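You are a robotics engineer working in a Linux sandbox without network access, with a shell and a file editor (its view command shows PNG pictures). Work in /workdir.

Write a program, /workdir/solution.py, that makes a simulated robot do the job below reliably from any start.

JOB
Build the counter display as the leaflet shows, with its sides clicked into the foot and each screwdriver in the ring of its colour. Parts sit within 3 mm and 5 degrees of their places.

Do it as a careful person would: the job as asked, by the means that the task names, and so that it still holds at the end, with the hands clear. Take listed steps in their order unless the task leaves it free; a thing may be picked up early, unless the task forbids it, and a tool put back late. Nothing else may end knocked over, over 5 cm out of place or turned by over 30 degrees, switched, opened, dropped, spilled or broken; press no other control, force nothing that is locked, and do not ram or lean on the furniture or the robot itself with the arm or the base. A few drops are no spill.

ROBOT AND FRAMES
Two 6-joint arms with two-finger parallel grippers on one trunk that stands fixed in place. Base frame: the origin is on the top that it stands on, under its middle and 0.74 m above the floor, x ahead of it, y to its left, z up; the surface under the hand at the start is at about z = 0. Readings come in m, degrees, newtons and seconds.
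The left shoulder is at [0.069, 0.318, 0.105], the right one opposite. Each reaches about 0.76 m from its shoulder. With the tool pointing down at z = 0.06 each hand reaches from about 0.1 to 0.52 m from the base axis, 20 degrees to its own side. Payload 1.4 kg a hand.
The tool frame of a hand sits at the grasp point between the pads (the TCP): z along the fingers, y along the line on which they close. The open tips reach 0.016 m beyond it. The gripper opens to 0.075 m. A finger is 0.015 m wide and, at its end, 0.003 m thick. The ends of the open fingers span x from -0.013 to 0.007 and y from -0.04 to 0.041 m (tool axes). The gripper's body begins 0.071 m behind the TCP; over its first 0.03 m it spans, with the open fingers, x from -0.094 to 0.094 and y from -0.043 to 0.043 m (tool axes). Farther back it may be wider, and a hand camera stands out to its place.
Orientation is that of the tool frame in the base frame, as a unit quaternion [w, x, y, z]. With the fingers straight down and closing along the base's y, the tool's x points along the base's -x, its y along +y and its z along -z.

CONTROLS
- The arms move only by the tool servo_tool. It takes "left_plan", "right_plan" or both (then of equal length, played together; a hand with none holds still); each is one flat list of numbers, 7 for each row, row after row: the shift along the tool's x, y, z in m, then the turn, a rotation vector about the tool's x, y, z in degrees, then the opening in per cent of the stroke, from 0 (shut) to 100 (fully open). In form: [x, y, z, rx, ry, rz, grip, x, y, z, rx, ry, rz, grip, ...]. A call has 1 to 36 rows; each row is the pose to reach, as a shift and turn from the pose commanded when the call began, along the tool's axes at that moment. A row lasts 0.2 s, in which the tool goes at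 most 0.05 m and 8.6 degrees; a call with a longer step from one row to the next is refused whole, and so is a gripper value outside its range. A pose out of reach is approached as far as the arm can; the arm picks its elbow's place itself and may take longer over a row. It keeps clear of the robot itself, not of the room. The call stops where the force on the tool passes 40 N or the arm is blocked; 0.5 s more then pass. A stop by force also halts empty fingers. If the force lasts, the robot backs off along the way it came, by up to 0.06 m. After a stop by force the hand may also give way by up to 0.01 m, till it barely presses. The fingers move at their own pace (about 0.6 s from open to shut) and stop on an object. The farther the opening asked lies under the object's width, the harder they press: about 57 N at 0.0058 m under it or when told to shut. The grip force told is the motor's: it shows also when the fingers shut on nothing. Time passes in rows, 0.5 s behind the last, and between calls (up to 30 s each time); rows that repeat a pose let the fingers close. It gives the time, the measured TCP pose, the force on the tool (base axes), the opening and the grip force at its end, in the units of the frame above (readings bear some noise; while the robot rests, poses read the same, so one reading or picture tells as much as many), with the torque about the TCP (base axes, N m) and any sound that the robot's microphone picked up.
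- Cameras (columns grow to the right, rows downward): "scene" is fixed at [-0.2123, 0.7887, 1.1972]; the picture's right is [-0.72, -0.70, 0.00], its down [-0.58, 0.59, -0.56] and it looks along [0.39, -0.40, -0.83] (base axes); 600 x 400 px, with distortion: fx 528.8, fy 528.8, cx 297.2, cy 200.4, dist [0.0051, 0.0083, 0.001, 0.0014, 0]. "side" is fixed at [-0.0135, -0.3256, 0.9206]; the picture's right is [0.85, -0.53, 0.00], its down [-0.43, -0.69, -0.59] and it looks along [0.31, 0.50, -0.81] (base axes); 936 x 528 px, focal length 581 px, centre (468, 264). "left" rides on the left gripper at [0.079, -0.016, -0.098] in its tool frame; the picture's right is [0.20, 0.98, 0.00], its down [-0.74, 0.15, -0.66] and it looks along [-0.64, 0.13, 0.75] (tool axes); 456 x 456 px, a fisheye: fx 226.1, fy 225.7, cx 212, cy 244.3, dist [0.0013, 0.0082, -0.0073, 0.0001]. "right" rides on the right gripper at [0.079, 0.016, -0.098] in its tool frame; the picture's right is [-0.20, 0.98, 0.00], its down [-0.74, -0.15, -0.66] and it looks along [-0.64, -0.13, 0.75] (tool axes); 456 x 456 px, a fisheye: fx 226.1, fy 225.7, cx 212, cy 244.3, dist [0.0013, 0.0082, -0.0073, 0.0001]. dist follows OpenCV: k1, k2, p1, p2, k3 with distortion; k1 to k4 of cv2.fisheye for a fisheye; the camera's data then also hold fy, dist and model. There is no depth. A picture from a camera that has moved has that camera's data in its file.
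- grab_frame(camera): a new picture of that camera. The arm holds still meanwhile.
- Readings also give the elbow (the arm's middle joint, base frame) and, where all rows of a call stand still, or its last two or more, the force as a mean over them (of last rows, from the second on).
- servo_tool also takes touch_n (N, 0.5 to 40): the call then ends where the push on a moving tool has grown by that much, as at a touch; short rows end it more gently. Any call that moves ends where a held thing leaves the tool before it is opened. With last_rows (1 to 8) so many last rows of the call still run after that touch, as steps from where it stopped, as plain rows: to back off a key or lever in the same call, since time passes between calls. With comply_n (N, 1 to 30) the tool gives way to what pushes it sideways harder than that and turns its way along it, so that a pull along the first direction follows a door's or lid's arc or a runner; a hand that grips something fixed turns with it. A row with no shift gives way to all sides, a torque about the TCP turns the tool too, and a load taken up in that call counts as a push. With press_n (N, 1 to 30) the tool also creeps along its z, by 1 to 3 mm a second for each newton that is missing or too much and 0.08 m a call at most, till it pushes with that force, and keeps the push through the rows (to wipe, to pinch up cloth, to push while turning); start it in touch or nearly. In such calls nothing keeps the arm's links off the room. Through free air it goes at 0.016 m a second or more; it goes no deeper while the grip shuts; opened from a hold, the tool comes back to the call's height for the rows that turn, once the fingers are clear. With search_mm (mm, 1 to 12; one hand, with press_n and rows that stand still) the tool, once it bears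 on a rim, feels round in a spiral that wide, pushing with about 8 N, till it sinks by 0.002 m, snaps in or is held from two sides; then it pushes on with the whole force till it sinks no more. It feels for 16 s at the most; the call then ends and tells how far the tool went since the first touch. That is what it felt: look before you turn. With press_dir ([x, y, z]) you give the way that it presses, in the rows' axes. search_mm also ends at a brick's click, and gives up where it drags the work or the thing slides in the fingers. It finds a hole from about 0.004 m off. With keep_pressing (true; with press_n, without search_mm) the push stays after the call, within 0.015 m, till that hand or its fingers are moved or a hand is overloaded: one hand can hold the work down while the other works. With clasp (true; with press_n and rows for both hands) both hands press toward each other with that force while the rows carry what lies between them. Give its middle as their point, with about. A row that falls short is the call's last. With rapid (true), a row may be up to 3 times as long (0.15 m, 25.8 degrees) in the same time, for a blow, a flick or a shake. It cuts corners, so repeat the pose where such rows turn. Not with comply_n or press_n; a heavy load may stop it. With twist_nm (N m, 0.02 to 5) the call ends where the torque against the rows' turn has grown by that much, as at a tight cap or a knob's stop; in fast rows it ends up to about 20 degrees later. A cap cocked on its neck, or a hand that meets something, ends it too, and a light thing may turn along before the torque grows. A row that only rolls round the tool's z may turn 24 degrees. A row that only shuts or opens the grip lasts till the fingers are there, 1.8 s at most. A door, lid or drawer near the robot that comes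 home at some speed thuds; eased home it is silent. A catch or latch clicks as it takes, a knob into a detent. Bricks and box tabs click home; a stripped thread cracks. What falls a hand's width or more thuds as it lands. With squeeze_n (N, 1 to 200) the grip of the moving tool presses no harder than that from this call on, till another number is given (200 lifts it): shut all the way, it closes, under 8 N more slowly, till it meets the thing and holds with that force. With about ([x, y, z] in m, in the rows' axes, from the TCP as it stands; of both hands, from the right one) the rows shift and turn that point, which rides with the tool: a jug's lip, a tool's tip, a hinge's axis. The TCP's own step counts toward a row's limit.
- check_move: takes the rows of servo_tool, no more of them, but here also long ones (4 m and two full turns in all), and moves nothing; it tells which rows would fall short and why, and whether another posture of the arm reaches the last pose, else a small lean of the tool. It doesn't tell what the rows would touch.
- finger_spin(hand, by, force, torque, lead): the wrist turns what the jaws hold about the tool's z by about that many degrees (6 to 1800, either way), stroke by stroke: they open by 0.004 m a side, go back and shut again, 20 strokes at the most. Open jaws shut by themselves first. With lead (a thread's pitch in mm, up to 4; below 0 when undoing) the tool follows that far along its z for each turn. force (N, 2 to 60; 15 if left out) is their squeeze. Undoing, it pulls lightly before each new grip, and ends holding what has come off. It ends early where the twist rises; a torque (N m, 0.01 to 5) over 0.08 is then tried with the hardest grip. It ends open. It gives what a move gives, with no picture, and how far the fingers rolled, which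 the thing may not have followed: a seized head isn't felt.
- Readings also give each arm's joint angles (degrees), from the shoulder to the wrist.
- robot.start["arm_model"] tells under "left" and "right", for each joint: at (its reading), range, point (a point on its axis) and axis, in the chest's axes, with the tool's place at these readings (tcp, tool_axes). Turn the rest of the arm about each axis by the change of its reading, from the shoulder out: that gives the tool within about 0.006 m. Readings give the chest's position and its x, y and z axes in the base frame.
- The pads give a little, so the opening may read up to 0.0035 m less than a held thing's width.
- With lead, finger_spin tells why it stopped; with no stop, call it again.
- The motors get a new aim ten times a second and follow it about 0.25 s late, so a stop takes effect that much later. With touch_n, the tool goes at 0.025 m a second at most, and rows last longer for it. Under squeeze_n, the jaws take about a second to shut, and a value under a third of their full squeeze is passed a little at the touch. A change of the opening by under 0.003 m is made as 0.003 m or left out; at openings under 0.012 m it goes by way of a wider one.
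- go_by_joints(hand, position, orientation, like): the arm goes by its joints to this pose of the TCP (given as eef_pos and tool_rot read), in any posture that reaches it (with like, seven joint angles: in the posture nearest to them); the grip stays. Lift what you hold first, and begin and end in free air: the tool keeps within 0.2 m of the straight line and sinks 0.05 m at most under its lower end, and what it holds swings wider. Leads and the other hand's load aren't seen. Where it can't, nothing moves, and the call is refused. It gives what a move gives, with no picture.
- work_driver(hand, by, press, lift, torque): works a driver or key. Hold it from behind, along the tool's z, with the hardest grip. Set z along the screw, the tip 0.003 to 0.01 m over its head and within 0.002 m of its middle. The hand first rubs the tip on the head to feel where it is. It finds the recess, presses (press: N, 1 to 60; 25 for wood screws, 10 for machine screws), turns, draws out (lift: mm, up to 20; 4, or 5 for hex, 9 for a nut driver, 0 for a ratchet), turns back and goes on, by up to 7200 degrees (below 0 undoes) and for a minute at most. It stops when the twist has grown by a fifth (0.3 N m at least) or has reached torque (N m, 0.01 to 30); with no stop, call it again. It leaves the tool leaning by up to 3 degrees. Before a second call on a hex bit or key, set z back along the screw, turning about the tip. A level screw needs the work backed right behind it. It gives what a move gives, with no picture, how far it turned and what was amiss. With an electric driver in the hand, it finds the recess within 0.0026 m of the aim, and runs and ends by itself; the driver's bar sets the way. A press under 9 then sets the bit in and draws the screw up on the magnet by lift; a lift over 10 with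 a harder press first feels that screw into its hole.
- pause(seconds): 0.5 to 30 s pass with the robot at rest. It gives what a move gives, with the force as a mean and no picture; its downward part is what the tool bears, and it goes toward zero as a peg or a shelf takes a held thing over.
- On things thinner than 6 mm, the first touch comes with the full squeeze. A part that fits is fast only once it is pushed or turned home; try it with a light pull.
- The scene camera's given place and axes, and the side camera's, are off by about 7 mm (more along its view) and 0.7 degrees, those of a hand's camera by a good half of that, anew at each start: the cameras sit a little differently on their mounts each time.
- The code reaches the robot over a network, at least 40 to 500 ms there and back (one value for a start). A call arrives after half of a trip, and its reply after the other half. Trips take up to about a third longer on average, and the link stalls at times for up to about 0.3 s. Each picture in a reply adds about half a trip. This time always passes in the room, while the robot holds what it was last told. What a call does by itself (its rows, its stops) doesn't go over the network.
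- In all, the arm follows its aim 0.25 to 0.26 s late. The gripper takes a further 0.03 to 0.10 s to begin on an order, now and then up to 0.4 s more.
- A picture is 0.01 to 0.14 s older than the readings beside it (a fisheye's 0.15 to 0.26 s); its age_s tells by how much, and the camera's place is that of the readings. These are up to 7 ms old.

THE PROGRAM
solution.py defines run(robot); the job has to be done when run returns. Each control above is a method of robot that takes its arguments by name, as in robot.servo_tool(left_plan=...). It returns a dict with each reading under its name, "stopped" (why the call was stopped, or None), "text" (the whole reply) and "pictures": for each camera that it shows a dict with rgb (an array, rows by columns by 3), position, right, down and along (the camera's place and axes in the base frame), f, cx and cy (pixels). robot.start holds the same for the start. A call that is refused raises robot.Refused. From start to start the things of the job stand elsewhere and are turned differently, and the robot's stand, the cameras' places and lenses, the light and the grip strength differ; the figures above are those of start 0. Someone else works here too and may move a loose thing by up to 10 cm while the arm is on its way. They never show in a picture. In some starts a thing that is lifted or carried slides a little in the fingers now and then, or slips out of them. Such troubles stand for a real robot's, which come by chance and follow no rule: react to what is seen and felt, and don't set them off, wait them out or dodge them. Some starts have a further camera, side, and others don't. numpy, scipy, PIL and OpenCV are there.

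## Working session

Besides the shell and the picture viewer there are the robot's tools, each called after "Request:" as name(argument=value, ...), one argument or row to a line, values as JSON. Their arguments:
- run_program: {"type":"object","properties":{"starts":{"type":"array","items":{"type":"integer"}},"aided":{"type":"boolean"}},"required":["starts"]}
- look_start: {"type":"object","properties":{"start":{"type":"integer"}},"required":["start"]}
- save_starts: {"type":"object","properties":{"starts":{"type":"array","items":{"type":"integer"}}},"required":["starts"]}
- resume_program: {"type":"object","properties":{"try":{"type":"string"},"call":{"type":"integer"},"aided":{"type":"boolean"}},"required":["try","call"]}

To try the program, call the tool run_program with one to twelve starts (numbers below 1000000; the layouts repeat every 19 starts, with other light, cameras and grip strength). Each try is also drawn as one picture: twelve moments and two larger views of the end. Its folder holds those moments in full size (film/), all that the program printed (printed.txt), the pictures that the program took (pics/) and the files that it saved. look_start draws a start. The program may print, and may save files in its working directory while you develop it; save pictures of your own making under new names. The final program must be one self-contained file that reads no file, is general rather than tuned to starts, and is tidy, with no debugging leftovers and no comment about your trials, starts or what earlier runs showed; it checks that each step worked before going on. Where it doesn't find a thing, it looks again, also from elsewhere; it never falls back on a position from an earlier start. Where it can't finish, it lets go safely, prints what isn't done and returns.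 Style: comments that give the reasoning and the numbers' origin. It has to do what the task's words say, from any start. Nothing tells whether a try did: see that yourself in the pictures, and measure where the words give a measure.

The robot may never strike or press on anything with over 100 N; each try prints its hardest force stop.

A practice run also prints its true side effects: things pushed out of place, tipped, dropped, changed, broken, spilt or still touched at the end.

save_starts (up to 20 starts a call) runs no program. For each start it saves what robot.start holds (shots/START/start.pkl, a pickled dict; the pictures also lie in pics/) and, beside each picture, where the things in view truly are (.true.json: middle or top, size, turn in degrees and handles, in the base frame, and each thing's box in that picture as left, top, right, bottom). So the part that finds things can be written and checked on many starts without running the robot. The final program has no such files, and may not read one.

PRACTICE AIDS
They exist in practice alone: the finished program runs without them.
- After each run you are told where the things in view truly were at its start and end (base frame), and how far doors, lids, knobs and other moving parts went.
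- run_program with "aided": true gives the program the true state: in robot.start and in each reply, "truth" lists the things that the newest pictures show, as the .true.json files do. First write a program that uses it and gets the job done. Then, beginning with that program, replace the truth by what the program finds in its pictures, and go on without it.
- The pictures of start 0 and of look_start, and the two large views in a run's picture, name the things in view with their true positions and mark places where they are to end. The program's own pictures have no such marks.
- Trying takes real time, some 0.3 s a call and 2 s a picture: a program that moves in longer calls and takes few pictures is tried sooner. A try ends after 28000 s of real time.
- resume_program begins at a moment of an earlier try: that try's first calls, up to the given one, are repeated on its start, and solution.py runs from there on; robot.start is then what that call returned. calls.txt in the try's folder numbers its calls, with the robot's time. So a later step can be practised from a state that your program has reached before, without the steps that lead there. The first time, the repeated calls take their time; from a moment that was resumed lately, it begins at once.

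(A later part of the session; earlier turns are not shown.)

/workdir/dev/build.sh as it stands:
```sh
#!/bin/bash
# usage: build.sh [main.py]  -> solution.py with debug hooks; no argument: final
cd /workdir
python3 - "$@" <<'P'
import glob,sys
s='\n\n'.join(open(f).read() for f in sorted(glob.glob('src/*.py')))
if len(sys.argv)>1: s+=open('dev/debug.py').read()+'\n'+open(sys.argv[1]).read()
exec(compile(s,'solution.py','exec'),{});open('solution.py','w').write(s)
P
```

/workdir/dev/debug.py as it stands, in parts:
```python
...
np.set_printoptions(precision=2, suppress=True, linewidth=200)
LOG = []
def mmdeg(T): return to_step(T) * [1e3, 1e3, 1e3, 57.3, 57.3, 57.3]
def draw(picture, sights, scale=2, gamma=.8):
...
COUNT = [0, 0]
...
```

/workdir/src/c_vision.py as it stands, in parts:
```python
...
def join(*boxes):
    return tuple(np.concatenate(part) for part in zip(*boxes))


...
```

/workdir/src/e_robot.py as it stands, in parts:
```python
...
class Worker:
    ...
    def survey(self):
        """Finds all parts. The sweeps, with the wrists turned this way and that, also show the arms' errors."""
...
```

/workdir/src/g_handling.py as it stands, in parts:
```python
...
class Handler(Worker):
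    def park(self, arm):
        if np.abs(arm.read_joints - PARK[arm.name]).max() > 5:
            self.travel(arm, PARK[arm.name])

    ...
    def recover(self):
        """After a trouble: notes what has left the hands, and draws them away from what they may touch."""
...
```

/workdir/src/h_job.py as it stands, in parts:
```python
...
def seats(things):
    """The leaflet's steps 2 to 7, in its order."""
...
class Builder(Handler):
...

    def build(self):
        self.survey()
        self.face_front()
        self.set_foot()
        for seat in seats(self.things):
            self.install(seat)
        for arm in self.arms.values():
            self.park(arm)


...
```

View /workdir/runs/017_start3/film.png

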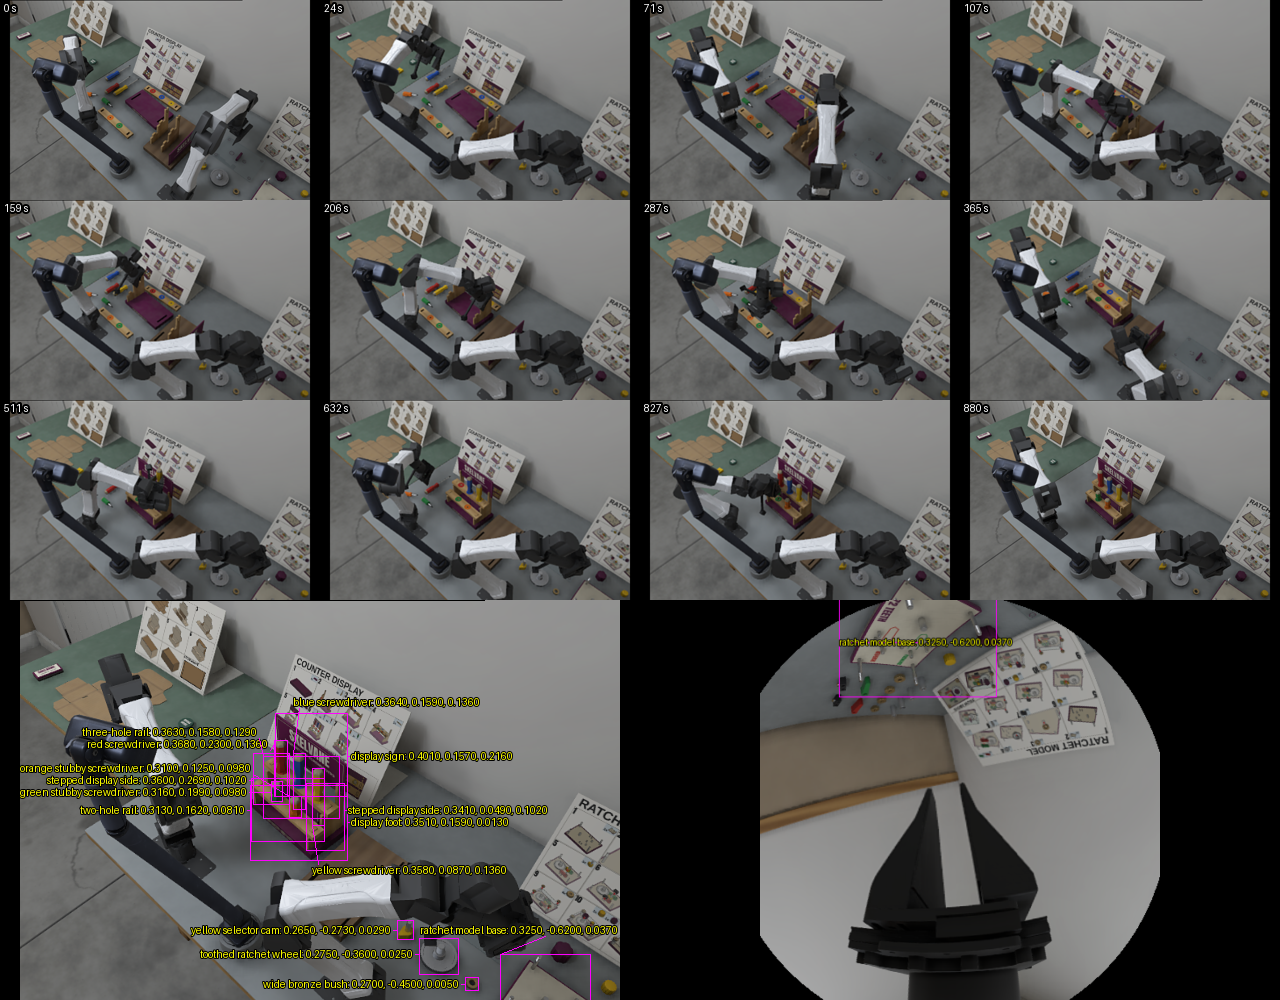

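```bash
cd /workdir; grep -v -e '^  look' -e found runs/017_start3/printed.txt | sed -n '15,400p' | cut -c1-150 | awk '/in hand/{next}1' | head -150
```

```text
   right [-0.24 -0.17 -0.35 -4.62 -1.01  1.27  0.    0.14  0.01  0.11  0.7   0.62] [-18.74  -0.34   2.53  -0.06  -0.37   0.06] [-1.99  0.76  9.29  0.1
checkpoint front call 31 time 98.2
INSTALL first side t 98.2 call 31
 PICK first side left at [ 3.  0. 88.] z [ 0.5   0.   -0.87] x [-0.87  0.   -0.5 ]
   clamp w 0.0084 [-0.6  0.  -0.5  0.  -0.1  0. ]
checkpoint first_above call 46 time 130.8
     bear () [ 0.   0.4 13.2] rot [ 0.1 -0.1 -0. ] F [ 1.8 -0.5  0.5]
     bear (0,) [0.3 0.5 3.5] rot [ 0.1 -0.3 -0. ] F [ 1.6 -0.1  0.5]
     bear (5,) [-1.1  0.8  2.2] rot [-0.1 -0.1 -0.1] F [0.2 0.5 5.3]
     bear (10,) [-1.8  0.6  1.4] rot [-0.   0.1 -0.2] F [-0.7  0.4 11.7]
   call 58 None snap F [-0.8, -0.1, 14.5] w 0.0084
     bear (15,) [-3.6  0.4 -0.7] rot [ 0.1  0.4 -0.1] F [-0.8 -0.1 14.5]
     bear () [-0.   0.6  1.5] rot [-0.  -0.3 -0.1] F [-3.5 -0.5 -2.2]
 DONE first side [0.4 0.4 0.3] rot [ 0.2 -0.5 -0.1]
checkpoint first call 62 time 163.0
INSTALL second side t 163.0 call 62
 PICK second side left at [-5.  0. 80.] z [ 0.5   0.   -0.87] x [-0.87  0.   -0.5 ]
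   clamp w 0.0083 [-0.7  0.  -0.5  0.  -0.3  0. ]
checkpoint second_above call 77 time 193.7
     bear () [ 0.3 -0.5 13.2] rot [-0.1 -0.2  0.1] F [ 0.5 -0.9  0.3]
     bear (0,) [ 1.  -0.1  4.5] rot [-0.3 -0.3  0.1] F [ 0.8 -0.8  1.3]
     bear (5,) [-0.5  0.1  1.6] rot [-0.2 -0.2 -0. ] F [-0.5  0.5  5.4]
     bear (10,) [-1.2  0.3  0.7] rot [-0.3  0.1 -0.2] F [-0.9  1.   9.4]
   call 86 None snap F [-1.0, -0.2, 15.1] w 0.0083
     bear (15,) [-2.2  0.3 -1.5] rot [-0.2  0.3 -0.2] F [-1.  -0.2 15.1]
     bear () [1.  0.2 1.5] rot [-0.2 -0.3  0.1] F [ 0.9 -1.   0.9]
 DONE second side [-0.2 -0.1  0.7] rot [0.2 0.  0.2]
checkpoint second call 90 time 222.0
INSTALL three-hole rail t 222.0 call 90
 PICK three-hole rail left at [  0. -45.  20.] z [-0.   -0.34 -0.94] x [-0.   -0.94  0.34]
   clamp w 0.0391 [-0.2  0.   0.7  0.  -0.1  0. ]
checkpoint three_above call 105 time 258.1
     bear () [ 0.3  0.5  6.4 -0.7  0.5  7. ] rot [0.1 0.3 0.3] F [0.5 0.6 0.1]
     bear () [ 0.3 -0.1  0.8 -0.1 -0.1  1.2] rot [0.1 0.1 0.1] F [ 0.5  0.1 -0.1]
 DONE three-hole rail [ 0.9 -0.9  1.   0.3 -0.9  0.6] rot [-0.1 -0.1  0.2]
checkpoint three call 114 time 273.1
INSTALL two-hole rail t 273.1 call 114
 PICK two-hole rail left at [ 0. 15. 22.] z [ 0.16  0.   -0.99] x [-0. -1. -0.]
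   clamp w 0.0398 [ 0.4  0.  -0.9  0.  -0.2  0. ]
checkpoint two_above call 131 time 318.2
     bear () [-1.3 -1.  10.2 -0.6 -1.   9.3] rot [-0.2  0.3 -0.2] F [ 0.9 -0.3 -0.6]
 DONE two-hole rail [-0.1 -0.5  1.6 -0.1 -0.5  0.7] rot [-0.2 -0.5 -0. ]
checkpoint two call 143 time 337.2
INSTALL sign t 337.2 call 143
 PICK sign right at [ 0. 30. 98.] z [ 0.   -0.94 -0.34] x [-0.    0.34 -0.94]
   clamp w 0.0043 [ 0.4 -0.   0.4 -0.   0.2 -0. ]
checkpoint sign_above call 164 time 386.2
     bear () [-1.5 -1.3 24.3 -1.  -1.3 25.8] rot [ 0.4 -0.2  0.1] F [ 2.6  1.4 -0.6]
     bear () [-1.9  0.8  0.9 -0.6  0.8  1.4] rot [ 0.1 -0.1  0.3] F [2.6 2.3 1. ]
 DONE sign [-0.8  2.7 -2.1 -0.2  2.7  1.6] rot [ 1.  -0.1  0.1]
checkpoint sign call 178 time 410.8
INSTALL yellow driver t 410.8 call 178
 PICK yellow driver left at [ 7.  0. 58.] z [-0.94  0.   -0.34] x [-0.34  0.    0.94]
   clamp w 0.0279 [-0.1  0.  -1.   0.  -0.1  0. ]
     refit yellow driver 0.67
checkpoint yellow_above call 198 time 467.0
     bear () [ 1.   0.4 96.9] rot [ 0.4  0.3 -0. ] F [-0.7 -2.1  1.9]
     bear () [  0.7  -0.1 105.9] rot [0.4 0.1 0.1] F [-1.5 -3.2  0.3]
     bear () [ 1.8  1.8 97.4] rot [-0.   0.8  0.2] F [-0.9 -2.6  2.2]
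     bear () [  1.    0.6 104. ] rot [0.2 0.3 0.2] F [-1.1 -0.7 -0.9]
     bear () [ 1.5  0.7 97.8] rot [0.1 0.7 0. ] F [-0.1 -3.2  2.3]
     bear () [  1.4   1.  105.7] rot [0.1 0.6 0.2] F [-0.2  1.7 -1.5]
     bear () [ 2.   0.1 97.7] rot [ 0.3  0.7 -0. ] F [-0.9 -2.6  2.8]
     bear () [  0.3   1.1 105.9] rot [-0.1  0.5  0. ] F [ 0.6  2.7 -2.3]
     bear () [ 0.9  0.5 97.8] rot [0.  0.6 0.1] F [-1.  -2.3  2.4]
     bear () [  0.9   0.7 104.6] rot [0.1 0.6 0. ] F [ 0.3  2.4 -2.4]
     bear () [-3.5  1.1 91.3] rot [-0.9 -0.3 -0.1] F [ 0.2 -1.5 -0.4]
     bear () [-0.6  2.5  2. ] rot [-0.2  0.1 -0.3] F [-1.7 -7.6  0.4]
 DONE yellow driver [-0.1  0.1 -1.8] rot [ 0.  -0.2  0.8]
checkpoint yellow call 238 time 540.5
INSTALL blue driver t 540.5 call 238
 PICK blue driver left at [ 7.  0. 58.] z [-0.89  0.   -0.45] x [-0.45  0.    0.89]
   clamp w 0.0279 [ 0.5  0.  -0.3  0.  -0.   0. ]
checkpoint blue_above call 254 time 585.9
     bear () [ 4.   1.5 99.1] rot [0.8 1.2 0.4] F [-0.7 -1.2  1. ]
     bear () [  1.5   1.7 105.7] rot [0.5 0.6 0.3] F [-0.7  1.5 -1.7]
     bear () [-0.8  0.7 92.8] rot [-0.3 -0.1  0.1] F [-0.7 -1.2  0.1]
     bear () [-2.2  1.8  1.2] rot [-0.6 -0.6  0. ] F [-1.   0.3  0.4]
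 DONE blue driver [-0.1  0.5 -1. ] rot [-0.  0. -0.]
checkpoint blue call 269 time 616.2
INSTALL red driver t 616.2 call 269
 PICK red driver left at [ 7.  0. 58.] z [-0.89  0.   -0.45] x [-0.45  0.    0.89]
   clamp w 0.0278 [-0.6  0.  -0.1  0.  -0.   0. ]
checkpoint red_above call 285 time 662.3
     bear () [ 2.1 -3.  98.1] rot [-0.2  0.9 -0.2] F [1.1 2.2 3. ]
     bear () [  1.4  -2.5 105.2] rot [-0.1  0.9 -0.3] F [-1.1 -2.5 -1.8]
     bear () [-0.2 -1.3 98.2] rot [0.1 0.6 0.1] F [2.1 2.3 3.2]
     bear () [  0.7  -0.6 105.6] rot [-0.2  0.5  0.1] F [-1.8 -1.4 -2.3]
     bear () [-1.2  2.  92.7] rot [ 0.4 -0.5  0. ] F [1.8 0.8 1.2]
     bear () [-2.   2.   2.2] rot [ 0.1 -0.5  0. ] F [ 0.4  0.4 -0.5]
 DONE red driver [ 0.1 -0.4 -0.6] rot [-0.1  0.6  0. ]
checkpoint red call 306 time 703.0
INSTALL orange driver t 703.0 call 306
 PICK orange driver left at [ 7.  0. 34.] z [-0.94  0.   -0.34] x [ 0.34 -0.   -0.94]
   clamp w 0.0278 [-0.6  0.  -1.3  0.  -0.2  0. ]
checkpoint orange_above call 324 time 747.1
     refit orange driver 0.71
     bear () [ 1.4 -1.9 36.8] rot [ 0.4  0.7 -0.3] F [-0.3  0.3  1. ]
     refit orange driver 0.69
     bear () [ 4.2 -2.1  2.5] rot [-0.3  0.1  0.3] F [-0.9 -0.4  1.3]
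 DONE orange driver [-0.  -0.9 -0.1] rot [-0.1 -0.3 -0.1]
checkpoint orange call 335 time 770.6
INSTALL green driver t 770.6 call 335
 PICK green driver left at [ 7.  0. 34.] z [-0.94  0.   -0.34] x [ 0.34 -0.   -0.94]
   clamp w 0.0278 [-0.1  0.  -0.6  0.  -0.2  0. ]
checkpoint green_above call 352 time 814.4
     bear () [ 3.8 -2.4 40.1] rot [1.2 0.9 0.1] F [0.5 0.7 2.3]
     bear () [ 0.2  0.4 43.4] rot [ 0.2 -0.   0.1] F [ 0.3  0.8 -0.9]
     bear () [ 3.4 -2.9 39.8] rot [1.2 0.8 0.1] F [0.4 0.2 1.6]
     bear () [-0.2 -0.  43.4] rot [ 0.2 -0.1  0.1] F [-0.3  0.7 -1.9]
     bear () [ 2.7 -2.7 40. ] rot [1.1 0.9 0. ] F [ 0.9 -0.3  1.6]
     bear () [-0.3 -0.5 44.4] rot [ 0.2  0.1 -0.2] F [-1.  -0.4 -2.2]
     bear () [ 3.4 -2.2 39.9] rot [0.8 0.9 0.1] F [-0.1 -1.   1.6]
     bear () [-0.7  1.1 42.7] rot [-0.3 -0.1  0. ] F [ 1.4  0.3 -1. ]
     bear () [-0.6  0.8 34.4] rot [-0.1 -0.3  0. ] F [0.6 0.4 1.5]
     refit green driver 0.72
     bear () [0.2 0.9 2.5] rot [-0.2 -0.1 -0.3] F [0.5 1.4 0.3]
 DONE green driver [-0.6  0.4 -0.2] rot [ 0.1 -0.3  0.5]
checkpoint green call 380 time 868.9
```

```bash
cd /workdir; ls runs/017_start3 | grep -v look | tr '\n' ' '; du -sh runs/017_start3; df -h . | tail -1; head -5 runs/017_start3/calls.txt; tail -3 runs/017_start3/calls.txt; ls runs/017_start3/film runs/017_start3/pics | head -30 | tr '\n' ' '
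python3 - <<'E'
p='src/h_job.py';s=open(p).read()
a=s.index('    def build(self)')
s=s[:a]+'''    def insist(self, step, *arguments):
        """Does a step, and begins it anew from wherever things are if something goes wrong."""
        for _ in range(4):
            try:
                return step(*arguments)
            except Trouble as trouble:
                print(f"Trying again, as {trouble}.")
                self.recover()
        return step(*arguments)

    def build(self):
        self.survey()
        self.insist(self.face_front)
        self.insist(self.set_foot)
        for seat in seats(self.things):
            self.insist(self.install, seat)
        for arm in self.arms.values():
            self.park(arm)


def run(robot):
    try:
        Builder(robot).build()
    except Trouble as trouble:
        print(f"Stopped, as {trouble}.")
'''
open(p,'w').write(s)
p='dev/debug.py';s=open(p).read()
s=s.replace("LOG = []\n","""import builtins
def print(*a, **k):
    t = ' '.join(map(str, a))
    with open('log.txt', 'a') as f: f.write(t + '\\n')
    if not t.startswith((' ', 'checkpoint', 'INSTALL')): builtins.print(f'[{COUNT[0]}]', t[:170])
""")
open(p,'w').write(s)
E
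dev/build.sh dev/x0.py
```

```text
blue.ck blue_above.ck calls.txt film film.png first.ck first_above.ck front.ck green.ck green_above.ck orange.ck orange_above.ck pics printed.txt red.ck red_above.ck second.ck second_above.ck sign.ck sign_above.ck solution.py three.ck three_above.ck two.ck two_above.ck yellow.ck yellow_above.ck 134M	runs/017_start3
/dev/vda        252G  2.2G   79G   3% /
1 3.1 s servo_tool
2 8.0 s servo_tool
3 11.3 s servo_tool
4 15.2 s servo_tool
5 15.7 s grab_frame
380 869.3 s grab_frame
381 876.9 s servo_tool
382 880.2 s servo_tool
runs/017_start3/film: 00_0s.png 01_24s.png 02_71s.png 03_107s.png 04_159s.png 05_206s.png 06_287s.png 07_365s.png 08_511s.png 09_632s.png 10_827s.png 11_880s.png  runs/017_start3/pics: 000_left.json 000_left.png 000_right.json 000_right.png 000_scene.json 000_scene.png 000_side.json 000_side.png 007_scene.json 007_scene.png 008_side.json 008_side.png 011_left.json 011_left.png 014_left.json 
```

Request:
run_program(
  starts=[0,1,18,9],
)

```text
start 0: the program ran to its end; ended at 1465 s after 912 calls; force stops 0; side effects: cd low is still touched; cd high is still touched; picture: runs/018_start0/film.png
truly, at the start (base frame, m): display foot middle [0.331, 0.159, 0.013], turned -79.0 degrees; display sign middle [0.37, -0.194, 0.06], turned 11.0 degrees; green stubby screwdriver middle [0.22, 0.363, 0.013], turned -1.0 degrees; orange stubby screwdriver middle [0.157, 0.452, 0.013], turned 7.0 degrees; two-hole rail middle [0.151, 0.21, 0.007], turned 96.0 degrees; red screwdriver middle [0.366, 0.425, 0.013], turned 92.0 degrees; blue screwdriver middle [0.466, 0.491, 0.013], turned 89.0 degrees; yellow screwdriver middle [0.4, 0.356, 0.013], turned 95.0 degrees; three-hole rail middle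 [0.489, 0.133, 0.007], turned -88.0 degrees; stepped display side middle [0.304, -0.064, 0.101], turned -79.0 degrees; stepped display side middle [0.318, -0.133, 0.101], turned -79.0 degrees; yellow bit holder carton middle [0.245, 0.71, 0.008], turned 5.0 degrees; clear model cover middle [0.425, -0.37, 0.012], turned -90.0 degrees; yellow selector cam middle [0.265, -0.273, 0.029], turned -20.0 degrees; toothed ratchet wheel middle [0.275, -0.36, 0.025], turned -90.0 degrees; slotted panel rest middle [0.357, -0.125, 0.013], turned -79.0 degrees
truly, at the end (base frame, m): display foot middle [0.338, 0.162, 0.013], turned -81.0 degrees; display sign middle [0.37, -0.19, 0.06], turned 9.0 degrees; green stubby screwdriver middle [0.22, 0.363, 0.013], turned -1.0 degrees; orange stubby screwdriver middle [0.157, 0.452, 0.013], turned 7.0 degrees; two-hole rail middle [0.302, 0.155, 0.101], turned -81.0 degrees; red screwdriver middle [0.366, 0.425, 0.013], turned 92.0 degrees; blue screwdriver middle [0.466, 0.491, 0.013], turned 89.0 degrees; yellow screwdriver middle [0.4, 0.356, 0.013], turned 95.0 degrees; three-hole rail middle [0.351, 0.164, 0.129], turned -81.0 degrees; stepped display side middle [0.321, 0.271, 0.102], turned -81.0 degrees; stepped display side middle [0.355, 0.053, 0.102], turned -81.0 degrees; wide bronze bush middle [0.27, -0.45, 0.005], turned -90.0 degrees; toothed ratchet wheel middle [0.275, -0.36, 0.025], turned -90.0 degrees; display leaflet middle [0.624, 0.165, 0.133], turned -90.0 degrees; ratchet model base middle [0.325, -0.62, 0.037], turned -90.0 degrees; yellow selector cam middle [0.265, -0.273, 0.029], turned -20.0 degrees
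truly, parts that move: brown mailer right inner wall turns from 90 (shut) to 0 (open) degrees: -0 at the start, -0 to -0 on the way, -0 at the end
[63] Trying again, as the two-hole rail does not go in.
[74] Trying again, as the two-hole rail does not go in.
[85] Trying again, as the two-hole rail does not go in.
[97] Trying again, as the two-hole rail does not go in.
[108] Stopped, as the two-hole rail does not go in.

start 1: the program ran to its end; ended at 1730 s after 935 calls; force stops 0; side effects: cd red is still touched; picture: runs/018_start1/film.png
truly, at the start (base frame, m): display foot middle [0.326, 0.371, 0.013], turned -96.0 degrees; display sign middle [0.284, 0.012, 0.06], turned -7.0 degrees; green stubby screwdriver middle [0.209, 0.505, 0.013], turned 6.0 degrees; orange stubby screwdriver middle [0.229, 0.685, 0.013], turned 0.0 degrees; two-hole rail middle [0.132, 0.547, 0.007], turned 87.0 degrees; red screwdriver middle [0.369, 0.609, 0.013], turned 92.0 degrees; blue screwdriver middle [0.395, 0.694, 0.013], turned 90.0 degrees; yellow screwdriver middle [0.378, 0.544, 0.013], turned 91.0 degrees; three-hole rail middle [0.458, 0.354, 0.007], turned 91.0 degrees; stepped display side middle [0.261, 0.156, 0.101], turned -97.0 degrees; stepped display side middle [0.253, 0.086, 0.101], turned -97.0 degrees; clear model cover middle [0.425, -0.17, 0.012], turned -90.0 degrees; wide bronze bush middle [0.27, -0.25, 0.005], turned -90.0 degrees; ratchet model base middle [0.325, -0.42, 0.037], turned -90.0 degrees; toothed ratchet wheel middle [0.275, -0.16, 0.025], turned -90.0 degrees; display leaflet middle [0.612, 0.378, 0.133], turned -90.0 degrees
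truly, at the end (base frame, m): display foot middle [0.345, 0.379, 0.013], turned -87.0 degrees; display sign middle [0.363, 0.363, 0.192], turned -94.0 degrees; green stubby screwdriver middle [0.209, 0.505, 0.013], turned 6.0 degrees; orange stubby screwdriver middle [0.229, 0.685, 0.013], turned 0.0 degrees; two-hole rail middle [0.307, 0.377, 0.081], turned -87.0 degrees; red screwdriver middle [0.343, 0.439, 0.243], turned -120.0 degrees; blue screwdriver middle [0.305, 0.398, 0.103], turned -130.0 degrees; yellow screwdriver middle [0.353, 0.331, 0.096], turned 66.0 degrees; three-hole rail middle [0.357, 0.38, 0.129], turned -87.0 degrees; stepped display side middle [0.339, 0.489, 0.102], turned -87.0 degrees; stepped display side middle [0.352, 0.269, 0.102], turned -87.0 degrees; ratchet model base middle [0.325, -0.42, 0.037], turned -90.0 degrees; green model pawl middle [0.317, -0.623, 0.011], turned -82.0 degrees; display leaflet middle [0.612, 0.378, 0.133], turned -90.0 degrees; wide bronze bush middle [0.27, -0.25, 0.005], turned -90.0 degrees; red model pawl middle [0.323, -0.733, 0.011], turned -98.0 degrees
truly, parts that move: brown mailer right inner wall turns from 90 (shut) to 0 (open) degrees: -0 at the start, -0 to -0 on the way, -0 at the end
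[100] Trying again, as the red driver does not go in.
[111] Trying again, as the red driver does not go in.
[122] Trying again, as the red driver does not go in.
[136] Trying again, as the red driver does not go in.
[150] Stopped, as the red driver does not go in.

start 18: the program crashed; ended at 247 s after 115 calls; force stops 1, the hardest at 42 N; side effects: none; picture: runs/018_start18/film.png
truly, at the start (base frame, m): display foot middle [0.345, -0.036, 0.013], turned 91.0 degrees; display sign middle [0.356, -0.389, 0.06], turned -1.0 degrees; green stubby screwdriver middle [0.137, 0.144, 0.013], turned -17.0 degrees; orange stubby screwdriver middle [0.154, 0.285, 0.013], turned 22.0 degrees; two-hole rail middle [0.144, -0.062, 0.007], turned 72.0 degrees; red screwdriver middle [0.374, 0.214, 0.013], turned 97.0 degrees; blue screwdriver middle [0.411, 0.297, 0.013], turned 106.0 degrees; yellow screwdriver middle [0.366, 0.147, 0.013], turned 93.0 degrees; three-hole rail middle [0.476, -0.019, 0.007], turned -84.0 degrees; stepped display side middle [0.318, -0.248, 0.101], turned -91.0 degrees; stepped display side middle [0.317, -0.318, 0.101], turned -91.0 degrees; slotted panel rest middle [0.357, -0.319, 0.013], turned -91.0 degrees; yellow selector cam middle [0.265, -0.473, 0.029], turned -20.0 degrees; green grease tin middle [0.395, 0.52, 0.008], turned -90.0 degrees; yellow bit holder carton middle [0.245, 0.51, 0.008], turned 5.0 degrees; clear model cover middle [0.425, -0.57, 0.012], turned -90.0 degrees
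truly, at the end (base frame, m): display foot middle [0.25, -0.119, 0.013], turned 18.0 degrees; display sign middle [0.356, -0.389, 0.06], turned -1.0 degrees; green stubby screwdriver middle [0.137, 0.144, 0.013], turned -17.0 degrees; orange stubby screwdriver middle [0.154, 0.285, 0.013], turned 22.0 degrees; two-hole rail middle [0.117, -0.046, 0.007], turned 54.0 degrees; red screwdriver middle [0.374, 0.214, 0.013], turned 97.0 degrees; blue screwdriver middle [0.411, 0.297, 0.013], turned 106.0 degrees; yellow screwdriver middle [0.366, 0.147, 0.013], turned 93.0 degrees; three-hole rail middle [0.476, -0.019, 0.007], turned -84.0 degrees; stepped display side middle [0.318, -0.248, 0.101], turned -91.0 degrees; stepped display side middle [0.317, -0.318, 0.101], turned -91.0 degrees; slotted panel rest middle [0.357, -0.319, 0.013], turned -91.0 degrees; display leaflet middle [0.622, -0.047, 0.133], turned -90.0 degrees; yellow bit holder carton middle [0.245, 0.51, 0.008], turned 5.0 degrees; brown mailer right inner wall middle [0.25, 0.629, 0.002], turned to -0.0 degrees (shut 90.0, open 0.0); brown mailer right wall top middle [0.25, 0.66, 0.002], turned to -0.0 degrees (shut 90.0, open 0.0)
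truly, parts that move: brown mailer right inner wall turns from 90 (shut) to 0 (open) degrees: -0 at the start, -0 to -0 on the way, -0 at the end; brown mailer right wall top turns from 90 (shut) to 0 (open) degrees: -0 at the start, -0 to -0 on the way, -0 at the end; brown mailer right front ear turns from 90 (shut) to 0 (open) degrees: -0 at the start, -0 to -0 on the way, -0 at the end; brown mailer right outer wall turns from 90 (shut) to 0 (open) degrees: -0 at the start, -0 to -0 on the way, -0 at the end
[25] Trying again, as the right arm was stopped: stopped in row 3 (right hand): the arm was blocked (hand on something outside); the commanded pose is now the measured one.
[28] Trying again, as the right arm was stopped: stopped in row 2 (right hand): the force on the tool passed its limit at 42 N (the readings are from after the stop); the comm
[33] Trying again, as the right arm was stopped: stopped in row 18 (right hand): the held thing left the tool; the commanded pose is now the measured one.
Traceback (most recent call last):
  File "solution.py", line 1927, in run
    Builder(robot).build()
    ~~~~~~~~~~~~~~~~~~~~^^
  File "solution.py", line 1918, in build
    self.insist(self.set_foot)
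    ~~~~~~~~~~~^^^^^^^^^^^^^^^
  File "solution.py", line 1909, in insist
    return step(*arguments)
  File "solution.py", line 1838, in set_foot
    if abs(heading(foot.place()[:3, 0])) < 25:
                   ~~~~~~~~~~^^
  File "solution.py", line 626, in place
    own = self.pose @ from_step(self.world.trial[self.span][:6])
          ~~~~~~~~~~^~~~~~~~~~~~~~~~~~~~~~~~~~~~~~~~~~~~~~~~~~~~
ValueError: matmul: Input operand 0 does not have enough dimensions (has 0, gufunc core with signature (n?,k),(k,m?)->(n?,m?) requires 1)

start 9: the program ran to its end; ended at 938 s after 428 calls; force stops 0; side effects: cd red is still touched; picture: runs/018_start9/film.png
truly, at the start (base frame, m): display foot middle [0.309, -0.05, 0.013], turned -82.0 degrees; display sign middle [0.335, -0.399, 0.06], turned 3.0 degrees; green stubby screwdriver middle [0.236, 0.167, 0.013], turned -5.0 degrees; orange stubby screwdriver middle [0.157, 0.2, 0.013], turned 30.0 degrees; two-hole rail middle [0.131, -0.006, 0.007], turned -73.0 degrees; red screwdriver middle [0.396, 0.214, 0.013], turned 85.0 degrees; blue screwdriver middle [0.391, 0.29, 0.013], turned 98.0 degrees; yellow screwdriver middle [0.401, 0.143, 0.013], turned 90.0 degrees; three-hole rail middle [0.452, -0.04, 0.007], turned -89.0 degrees; stepped display side middle [0.288, -0.261, 0.101], turned -87.0 degrees; stepped display side middle [0.292, -0.331, 0.101], turned -87.0 degrees; slotted panel rest middle [0.332, -0.329, 0.013], turned -87.0 degrees; yellow selector cam middle [0.265, -0.473, 0.029], turned -20.0 degrees; green grease tin middle [0.395, 0.52, 0.008], turned -90.0 degrees; yellow bit holder carton middle [0.245, 0.51, 0.008], turned 5.0 degrees; clear model cover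 middle [0.425, -0.57, 0.012], turned -90.0 degrees
truly, at the end (base frame, m): display foot middle [0.309, -0.05, 0.013], turned -82.0 degrees; display sign middle [0.359, -0.04, 0.216], turned 98.0 degrees; green stubby screwdriver middle [0.236, 0.167, 0.013], turned -5.0 degrees; orange stubby screwdriver middle [0.157, 0.2, 0.013], turned 30.0 degrees; two-hole rail middle [0.272, -0.054, 0.081], turned -82.0 degrees; red screwdriver middle [0.396, 0.214, 0.043], turned 85.0 degrees; blue screwdriver middle [0.323, -0.049, 0.136], turned -151.0 degrees; yellow screwdriver middle [0.331, -0.12, 0.136], turned -155.0 degrees; three-hole rail middle [0.322, -0.048, 0.129], turned -82.0 degrees; stepped display side middle [0.295, 0.059, 0.102], turned -83.0 degrees; stepped display side middle [0.324, -0.159, 0.102], turned -82.0 degrees; yellow selector cam middle [0.265, -0.473, 0.029], turned -20.0 degrees; toothed ratchet wheel middle [0.275, -0.56, 0.025], turned -90.0 degrees; green grease tin middle [0.395, 0.52, 0.008], turned -90.0 degrees; yellow bit holder carton middle [0.245, 0.51, 0.008], turned 5.0 degrees; wide bronze bush middle [0.27, -0.65, 0.005], turned -90.0 degrees
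truly, parts that move: brown mailer right inner wall turns from 90 (shut) to 0 (open) degrees: -0 at the start, -0 to -0 on the way, -0 at the end; brown mailer right wall top turns from 90 (shut) to 0 (open) degrees: -0 at the start, -0 to -0 on the way, -0 at the end; brown mailer right front ear turns from 90 (shut) to 0 (open) degrees: -0 at the start, -0 to -0 on the way, -0 at the end; brown mailer right outer wall turns from 90 (shut) to 0 (open) degrees: -0 at the start, -0 to -0 on the way, -0 at the end
[32] Trying again, as no free way for the left arm.
[71] Trying again, as no free way for the left arm.
[83] Trying again, as no free way for the left arm.
[116] Trying again, as no place to lay the red driver down.
[116] Trying again, as no place to lay the red driver down.
[116] Trying again, as no place to lay the red driver down.
[116] Trying again, as no place to lay the red driver down.
[116] Stopped, as no place to lay the red driver down.
```

```bash
cd /workdir; cat > dev/lg.sh <<'E'
#!/bin/bash
# lg.sh RUN 'from-pattern' nlines [width]
f=$(ls -d /workdir/runs/$1* | head -1)/log.txt
grep -v checkpoint $f | awk -v p="$2" '$0~p{f=1}f' | head -$3 | cut -c1-${4:-140}
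E
chmod +x dev/lg.sh; dev/lg.sh 018_start0 'INSTALL two' 60 190
```

```text
INSTALL two-hole rail t 271.5 call 127
 PICK two-hole rail left at [ 0. 45. 22.] z [ 0.16  0.   -0.99] x [-0. -1. -0.]
  look 39 left c130 t278 [ 0.3  0.1  0.3 -0.1 -0.1 -0.2] foot:0.67/125 rest:0.98/11 leaflet:1.00/15 first:0.98/46 second:0.96/31 three:0.90/102 two:0.80/210 green:1.00/11
  look 40 left c132 t282 [-0.2  0.   0.  -0.  -0.2 -0.1] foot:0.63/99 leaflet:1.00/10 sign:1.00/7 first:1.00/22 second:0.94/24 three:0.92/17 two:0.86/202
  look 41 left c134 t285 [ 0.1  0.   0.3  0.1 -0.1 -0.1] foot:0.64/82 leaflet:1.00/7 sign:0.92/10 first:1.00/12 second:0.91/30 two:0.85/198
   clamp w 0.0398 [ 0.1  0.  -0.1  0.   0.2 -0. ]
  look 42 left c141 t294 [-0.3  1.1  0.  -0.1 -0.1 -0. ] foot:0.64/102 leaflet:1.00/10 sign:1.00/6 first:1.00/21 second:0.94/25 three:0.90/17 two:0.82/179
     in hand w 0.0397 [-0.7 -1.5  1.3  1.7 -0.1  0.1]
 LAY two-hole rail [0.46 0.15 0.  ]
  look 43 left c145 t310 [-2.   2.   1.7 -0.   0.2 -0.6] leaflet:0.17/33 foot:0.83/108 first:0.74/21 second:0.67/18 three:0.66/26 two:0.83/181 yellow:0.64/18
     in hand w 0.0395 [-0.3 -1.3  1.7  2.5 -1.9  0.2]
     bear () [166.7 -43.  -70.8 167.1 -43.  -71.2] rot [-0.1  0.2 -0.1] F [ 1.5 -1.1  2.9]
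  look 44 left c150 t318 [ 0.2 -2.   1.1 -0.2  0.3  0.3] three:0.41/18 foot:0.86/115 leaflet:0.65/27 first:0.84/16 second:0.54/25 two:0.85/204
 PICK two-hole rail left at [ 0. 45. 22.] z [ 0.16 -0.   -0.99] x [-0.  1. -0.]
  look 45 left c155 t335 [-0.2 -1.2  1.  -0.6 -0.1 -0.3] foot:0.53/78 leaflet:0.69/31 second:0.71/30 two:0.79/216
  look 46 left c157 t337 [-0.4  0.1  0.6 -0.1 -0.   0. ] foot:0.58/70 leaflet:0.67/30 second:0.87/26 two:0.82/222
  look 47 left c159 t340 [-0.8  0.3  1.3 -0.2 -0.1  0.1] foot:0.50/65 leaflet:0.65/24 second:1.00/7 two:0.81/201
   clamp w 0.0398 [ 0.2 -0.  -0.1 -0.   0.1  0. ]
  look 48 left c165 t348 [ 0.5 -0.6 -0.1 -0.1 -0.2 -0.2] foot:0.63/93 leaflet:0.62/27 second:0.81/28 two:0.77/152
     in hand w 0.0395 [-1.   2.   1.2 -1.8  2.   0.4]
  look 49 left c168 t357 [-0.6  0.9  0.4  0.2 -0.3  0. ] foot:0.67/54 leaflet:0.74/24 first:0.88/77 three:0.89/150 two:0.79/152 yellow:0.97/81 green:1.00/12
     in hand w 0.0395 [-1.1  2.1  2.1 -2.8  2.   0.6]
  look 50 left c170 t360 [-0.2 -0.2 -0.2 -0.   0.1  0. ] foot:0.80/64 leaflet:0.51/14 first:0.88/71 three:0.89/138 two:0.82/152 yellow:0.97/84 green:0.92/12
     in hand w 0.0395 [-1.1  1.9  2.5 -3.7  1.8  0.7]
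     bear () [ 0.9 -1.2 14.8  0.1 -1.2 12.6] rot [-0.6 -0.2  0.2] F [ 0.8 -0.5  2.7]
     bear () [ 0.7 -0.5 20.1 -0.2 -0.5 19.3] rot [-0.2  0.2  0.2] F [-1.6  1.  -2.4]
     bear () [-0.8 -0.9 11.7 -0.2 -0.9 10.9] rot [-0.2  0.2 -0.2] F [ 1.1 -0.4  1.3]
  look 51 left c180 t375 [-0.5 -0.1 -0.1 -0.   0.1 -0.1] foot:0.69/82 leaflet:0.59/9 first:0.90/63 three:0.87/133 two:0.82/152 yellow:0.95/86 green:0.75/8
     in hand w 0.0395 [-0.9  1.6  2.5 -4.9  1.2  0.6]
     bear () [-1.4  0.4 20.2 -1.   0.4 20.1] rot [-0.   0.  -0.1] F [-2.4  0.7 -2.7]
  look 52 left c183 t379 [-0.3  0.4  0.2  0.  -0.  -0. ] foot:0.57/59 leaflet:0.66/15 first:0.94/66 three:0.91/139 two:0.82/151 yellow:0.97/85 green:1.00/12
     in hand w 0.0395 [-0.9  1.4  2.6 -5.7  1.4  0.5]
     bear () [-0.8 -0.2 14.1  0.5 -0.2 13.8] rot [-0.1  0.  -0.3] F [ 2.1 -3.1  4.8]
     bear () [-1.   0.2 19.2  0.2  0.2 18.9] rot [-0.1  0.2 -0.3] F [-1.   0.5 -2.1]
     bear () [-0.3  1.3 16.8 -0.2  1.3 15.1] rot [-0.5 -0.3 -0. ] F [ 1.6 -1.6  4.2]
     bear () [-0.8  1.7 21.5 -0.5  1.6 20.4] rot [-0.3 -0.1 -0.1] F [-2.   1.2 -1.7]
  look 53 left c194 t396 [-0.2 -0.6  0.   0.   0.1 -0.1] foot:0.59/59 leaflet:0.68/16 first:0.94/66 three:0.90/139 two:0.81/152 yellow:0.96/86 green:1.00/12
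     in hand w 0.0395 [-1.1  1.2  2.4 -6.4  2.3  0.3]
     bear () [-0.5 -0.1 12.7 -1.1 -0.1 13.3] rot [0.2 0.3 0.2] F [ 1.8 -0.4  4.5]
  look 54 left c200 t404 [-0.3  0.3 -0.2  0.   0.   0.1] foot:0.60/61 leaflet:0.75/9 first:0.94/59 three:0.90/136 two:0.80/154 yellow:0.96/88 green:1.00/11
     in hand w 0.0395 [-1.1  1.2  2.5 -6.9  2.3  0.4]
     bear () [ 0.7 -1.5 19.5  0.4 -1.5 19.6] rot [ 0.  -0.4  0.1] F [-2.   1.2 -3. ]
     bear () [-1.   0.4 13.5 -1.1  0.4 13.8] rot [0.1 0.4 0. ] F [ 1.7 -1.6  4.3]
     bear () [-0.6  0.1 19.1 -0.8  0.1 19.3] rot [0.1 0.2 0. ] F [-1.2  0.3 -1.4]
  look 55 left c210 t418 [-0.  -0.2  0.5 -0.   0.  -0. ] foot:0.58/59 leaflet:0.83/15 first:0.94/62 three:0.91/138 two:0.82/154 yellow:0.97/87 green:1.00/12
     in hand w 0.0395 [-1.2  1.1  2.5 -7.   2.8  0.3]
     bear () [-1.8 -0.8 12.8 -0.8 -0.8 13.4] rot [ 0.1  0.  -0.2] F [ 1.6 -1.5  3.7]
  look 56 left c213 t422 [-0.3  0.4 -0.   0.1 -0.   0. ] foot:0.82/59 leaflet:0.79/8 first:1.00/59 three:0.89/136 two:0.84/154 yellow:0.96/89 green:1.00/9
     in hand w 0.0395 [-1.2  1.   2.4 -7.3  2.9  0.3]
     bear () [-1.6 -1.9 20.1 -0.6 -1.9 19.6] rot [-0.1 -0.1 -0.3] F [-0.9  0.5 -2.8]
     bear () [-1.1 -0.7 13.6 -0.7 -0.7 14. ] rot [ 0.1 -0.  -0.1] F [ 0.  -0.2  2.7]
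     bear () [-0.3 -1.9 19.9  0.1 -1.9 20.3] rot [ 0.1 -0.  -0.1] F [-1.5  0.2 -2.2]
  look 57 left c220 t433 [-0.2  0.1  0.5 -0.  -0.1  0. ] foot:0.82/61 leaflet:0.76/14 first:0.94/59 three:0.90/139 two:0.83/154 yellow:0.99/88 green:1.00/9
     in hand w 0.0395 [-1.3  1.   2.4 -7.3  3.2  0.2]
     bear () [-0.9 -0.9 13.8 -1.4 -0.9 14.1] rot [0.1 0.  0.1] F [ 1.  -0.8  3.7]
     bear () [ 0.3 -2.2 20.1 -0.2 -2.2 19.8] rot [-0.1 -0.1  0.1] F [-1.5  0.8 -1.4]
     bear () [-2.3  4.  14.7 -2.2  4.  15.3] rot [ 0.2  0.1 -0. ] F [ 1.2 -0.4  5.4]
     bear () [-1.2  3.5 19.1 -1.   3.5 19.4] rot [ 0.1  0.  -0. ] F [-1.2  0.7 -2. ]
  look 58 left c230 t448 [-0.4  0.1  0.4  0.  -0.  -0. ] foot:0.58/62 leaflet:0.71/13 first:0.86/91 three:0.88/135 two:0.84/154 yellow:0.97/89 green:1.00/12
     in hand w 0.0395 [-1.5  1.   2.4 -7.3  3.7  0.3]
```

```bash
cd /workdir; dev/lg.sh 018_start1 'INSTALL sign' 52 200
```

```text
INSTALL sign t 330.4 call 152
 PICK sign left at [  0. -10.  78.] z [ 0.   -0.34 -0.94] x [-0.    0.94 -0.34]
  look 46 left c156 t342 [ 0.2  0.6 -0.4  0.   0.1 -0. ] foot:0.59/76 rest:0.99/94 leaflet:0.95/27 sign:0.94/56 first:0.96/33 second:0.88/118 three:0.85/91 two:0.84/71
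  look 47 left c158 t346 [-0.6 -0.1 -1.1  0.  -0.2 -0. ] foot:0.53/69 rest:0.93/68 leaflet:0.92/25 sign:0.79/71 first:0.90/11 second:0.90/129 three:0.79/60 two:0.99/33
  look 48 left c160 t350 [-0.6 -0.6  0.2 -0.   0.1  0.2] foot:0.43/56 rest:0.95/59 leaflet:0.85/22 sign:0.80/70 second:0.87/62 three:0.90/14
   clamp w 0.0045 [-0.3  0.  -0.9 -0.  -0.1  0. ]
  look 49 left c165 t357 [ 0.1 -0.   0.4  0.   0.1 -0. ] foot:0.41/58 rest:0.93/72 leaflet:0.98/25 sign:1.00/76 second:0.92/94 three:0.88/27 two:1.00/10
     in hand w 0.0045 [-0.   0.9 -0.5  0.6 -0.5 -0.1]
 MEET [-51. -33. 134.  -5. -24.  70.] at [  0. -90.  58.] z [ 0.    0.98 -0.17] x [-0.   -0.17 -0.98]
  look 50 left c168 t367 [-0.1  0.3  0.3 -0.1  0.1 -0.2] rest:1.00/8 sign:0.92/76
     in hand w 0.0045 [ 0.4  1.8  0.8  0.7 -0.6 -0.1]
  look 51 right c172 t380 [0.5 1.7 3.8 0.2 0.  0.3] three:0.42/58 foot:0.53/45 rest:0.91/83 leaflet:0.84/44 sign:0.79/57 first:0.78/29 second:0.84/55 two:0.73/38 yellow:0.61/11 blue:0.80/11 red:0.61/9
  look 52 right c174 t384 [ 0.1  0.4  0.4  0.   0.1 -0.1] foot:0.36/50 rest:0.89/69 leaflet:0.79/42 sign:0.72/64 first:0.82/32 second:0.84/63 three:0.53/63 two:0.77/38 yellow:0.68/12 blue:0.75/12 red:
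  look 53 right c177 t389 [-0.1  1.1 -0.9  0.1  0.1 -0.2] foot:0.52/56 rest:1.00/42 leaflet:0.80/39 sign:0.50/77 first:0.88/34 second:0.83/92 three:0.61/70 two:0.77/38 yellow:0.70/13 blue:0.80/13 red:
   clamp w 0.0045 [ 0.4 -0.  -0.2 -0.   0.  -0. ]
  look 54 right c185 t401 [ 0.   0.3  0.2 -0.   0.   0. ] foot:0.50/56 rest:1.00/42 leaflet:0.77/38 sign:0.53/65 first:0.89/35 second:0.77/92 three:0.63/70 two:0.79/38 yellow:0.65/13 blue:0.74/13 red:
     refit sign 0.65
  look 55 right c185 t401 [-0.   0.1  0.1  0.   0.  -0. ] foot:0.50/56 rest:1.00/42 leaflet:0.78/38 sign:0.65/62 first:0.89/35 second:0.77/92 three:0.63/70 two:0.80/37 yellow:0.65/13 blue:0.76/13 red:
     in hand w 0.0045 [-6.7 -0.2 -1.4  0.3 -3.6 -0.9]
  look 56 right c189 t420 [-1.  -3.5 -1.7 -0.6 -0.8 -0.7] leaflet:0.38/36 sign:0.74/64 first:0.81/36 second:0.58/66 three:0.81/132 two:0.67/38 green:0.56/6
     in hand w 0.0045 [-7.  -0.7 -0.7  0.1 -4.2 -0.7]
  look 57 right c194 t427 [-0. -0.  0. -0.  0.  0.] leaflet:0.12/35 first:0.20/31 second:0.09/65 three:0.17/123 two:0.25/27 sign:0.69/57
     refit sign 0.73
  look 58 right c194 t427 [-0. -0.  0. -0.  0.  0.] leaflet:0.12/35 first:0.24/31 second:0.09/65 three:0.17/123 two:0.25/27 sign:0.73/57
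     in hand w 0.0045 [-7.9 -1.1  0.3  0.7 -4.3 -0.3]
     bear () [-1.9  6.1 29.4 -3.9  6.1 33.2] rot [ 1.  -0.7  0.5] F [2.9 2.9 1.7]
  look 59 right c200 t438 [-0. -0.  0. -0.  0.  0.] leaflet:0.06/33 first:0.39/31 second:0.07/72 three:0.16/119 two:0.21/26 sign:0.73/46
     in hand w 0.0045 [-8.1 -1.1  0.8  0.9 -4.5 -0.3]
     bear () [-2.8  3.6 36.5 -3.   3.6 37.3] rot [ 0.2 -0.4  0.1] F [-0.6 -4.3 -0.2]
     bear () [-2.8  1.7 24.3 -5.6  1.7 24.4] rot [0.  0.4 0.7] F [1.6 3.5 0.7]
  look 60 right c211 t454 [-0. -0. -0. -0.  0.  0.] leaflet:0.39/35 first:0.40/23 second:0.09/75 three:0.14/131 two:0.11/27 sign:0.64/54
     refit sign 0.74
  look 61 right c211 t454 [-0. -0.  0.  0.  0.  0.] leaflet:0.39/35 first:0.38/24 second:0.08/75 three:0.14/131 two:0.11/27 sign:0.75/61
     in hand w 0.0045 [-8.9 -1.5  2.2 -0.1 -5.1 -0.9]
     bear () [ -7.    4.3   2.5 -11.4   4.3   3. ] rot [ 0.2 -0.2  1.1] F [1.1 2.3 0.2]
  look 62 right c216 t465 [-1.9  0.3  0.1  0.  -0.1 -0.2] leaflet:0.15/37 first:0.03/20 second:0.10/91 three:0.18/91 two:0.02/43 sign:0.69/61
 DONE sign [-5.5  0.1  0.2  3.4 -0.1  1.1] rot [ 0.3  0.6 -2.3]
INSTALL yellow driver t 464.7 call 216
 PICK yellow driver left at [12.  3. 58.] z [-0.92 -0.21 -0.34] x [-0.33 -0.08  0.94]
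  look 63 left c221 t484 [ 1.5 -1.1 -0.7 -0.3  0.2 -0.1] foot:0.20/105 sign:0.05/18 first:0.31/104 three:0.29/105 two:0.21/143 leaflet:0.38/27 yellow:0.86/69 blue:0.83/50 red:0.91/50 orange:0.65/52 gr
     found yellow 1.67 [381. 550.  12.]
  look 64 left c221 t484 [ 0.1 -0.1 -0.1 -0.  -0.  -0. ] foot:0.20/105 leaflet:0.28/27 sign:0.25/16 first:0.34/110 three:0.32/104 two:0.21/142 yellow:0.89/69 blue:0.90/50 red:0.90/50 orange:0.70/53 gr
  look 65 left c223 t490 [ 1.1  0.1 -0.7 -0.2 -0.2 -0.2] foot:0.19/110 leaflet:0.34/16 sign:0.24/23 first:0.36/92 two:0.30/108 three:1.00/31 yellow:0.81/73 blue:0.80/55 red:0.90/47 orange:0.50/37 gree
     found yellow 1.6 [382. 550.  13.]
  look 66 left c223 t490 [ 0.2 -0.   0.  -0.1  0.   0. ] foot:0.21/110 leaflet:0.38/16 sign:0.26/24 first:0.36/92 two:0.32/108 three:1.00/31 yellow:0.82/73 blue:0.79/55 red:0.90/47 orange:0.50/37 gree
  look 67 left c225 t494 [-0.4 -0.6  0.7  0.   0.1  0.3] foot:0.14/101 leaflet:0.20/15 first:0.41/77 three:0.40/15 two:0.58/30 yellow:0.59/72 blue:0.92/57 red:0.98/43 green:0.50/16
   clamp w 0.0269 [-0.4 -0.  -1.1 -0.  -0.1  0. ]
  look 68 left c233 t505 [-0.1  0.4 -0.2 -0.  -0.3 -0.2] foot:0.21/113 leaflet:0.30/15 sign:0.21/19 first:0.36/105 two:0.30/101 three:1.00/25 yellow:0.74/56 blue:0.84/64 red:0.98/51 orange:0.81/16 gre
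     in hand w 0.0269 [ 1.   0.1 -1.6 -0.3 -0.6  0.3]
  look 69 left c236 t521 [ 0.  -0.2 -0.8 -0.1 -0.1 -0.1] sign:0.03/84 first:0.00/24 second:0.00/15 three:0.20/43 two:0.00/7 rest:0.92/30 leaflet:0.57/30 yellow:0.78/56
     in hand w 0.0269 [ 1.1 -0.  -1.7 -0.5 -0.3  0.3]
  look 70 left c238 t524 [ 0.1 -0.1 -0.2  0.   0.  -0. ] sign:0.05/80 first:0.00/28 second:0.04/14 three:0.20/49 two:0.38/11 rest:0.96/30 leaflet:0.57/29 yellow:0.76/57
```

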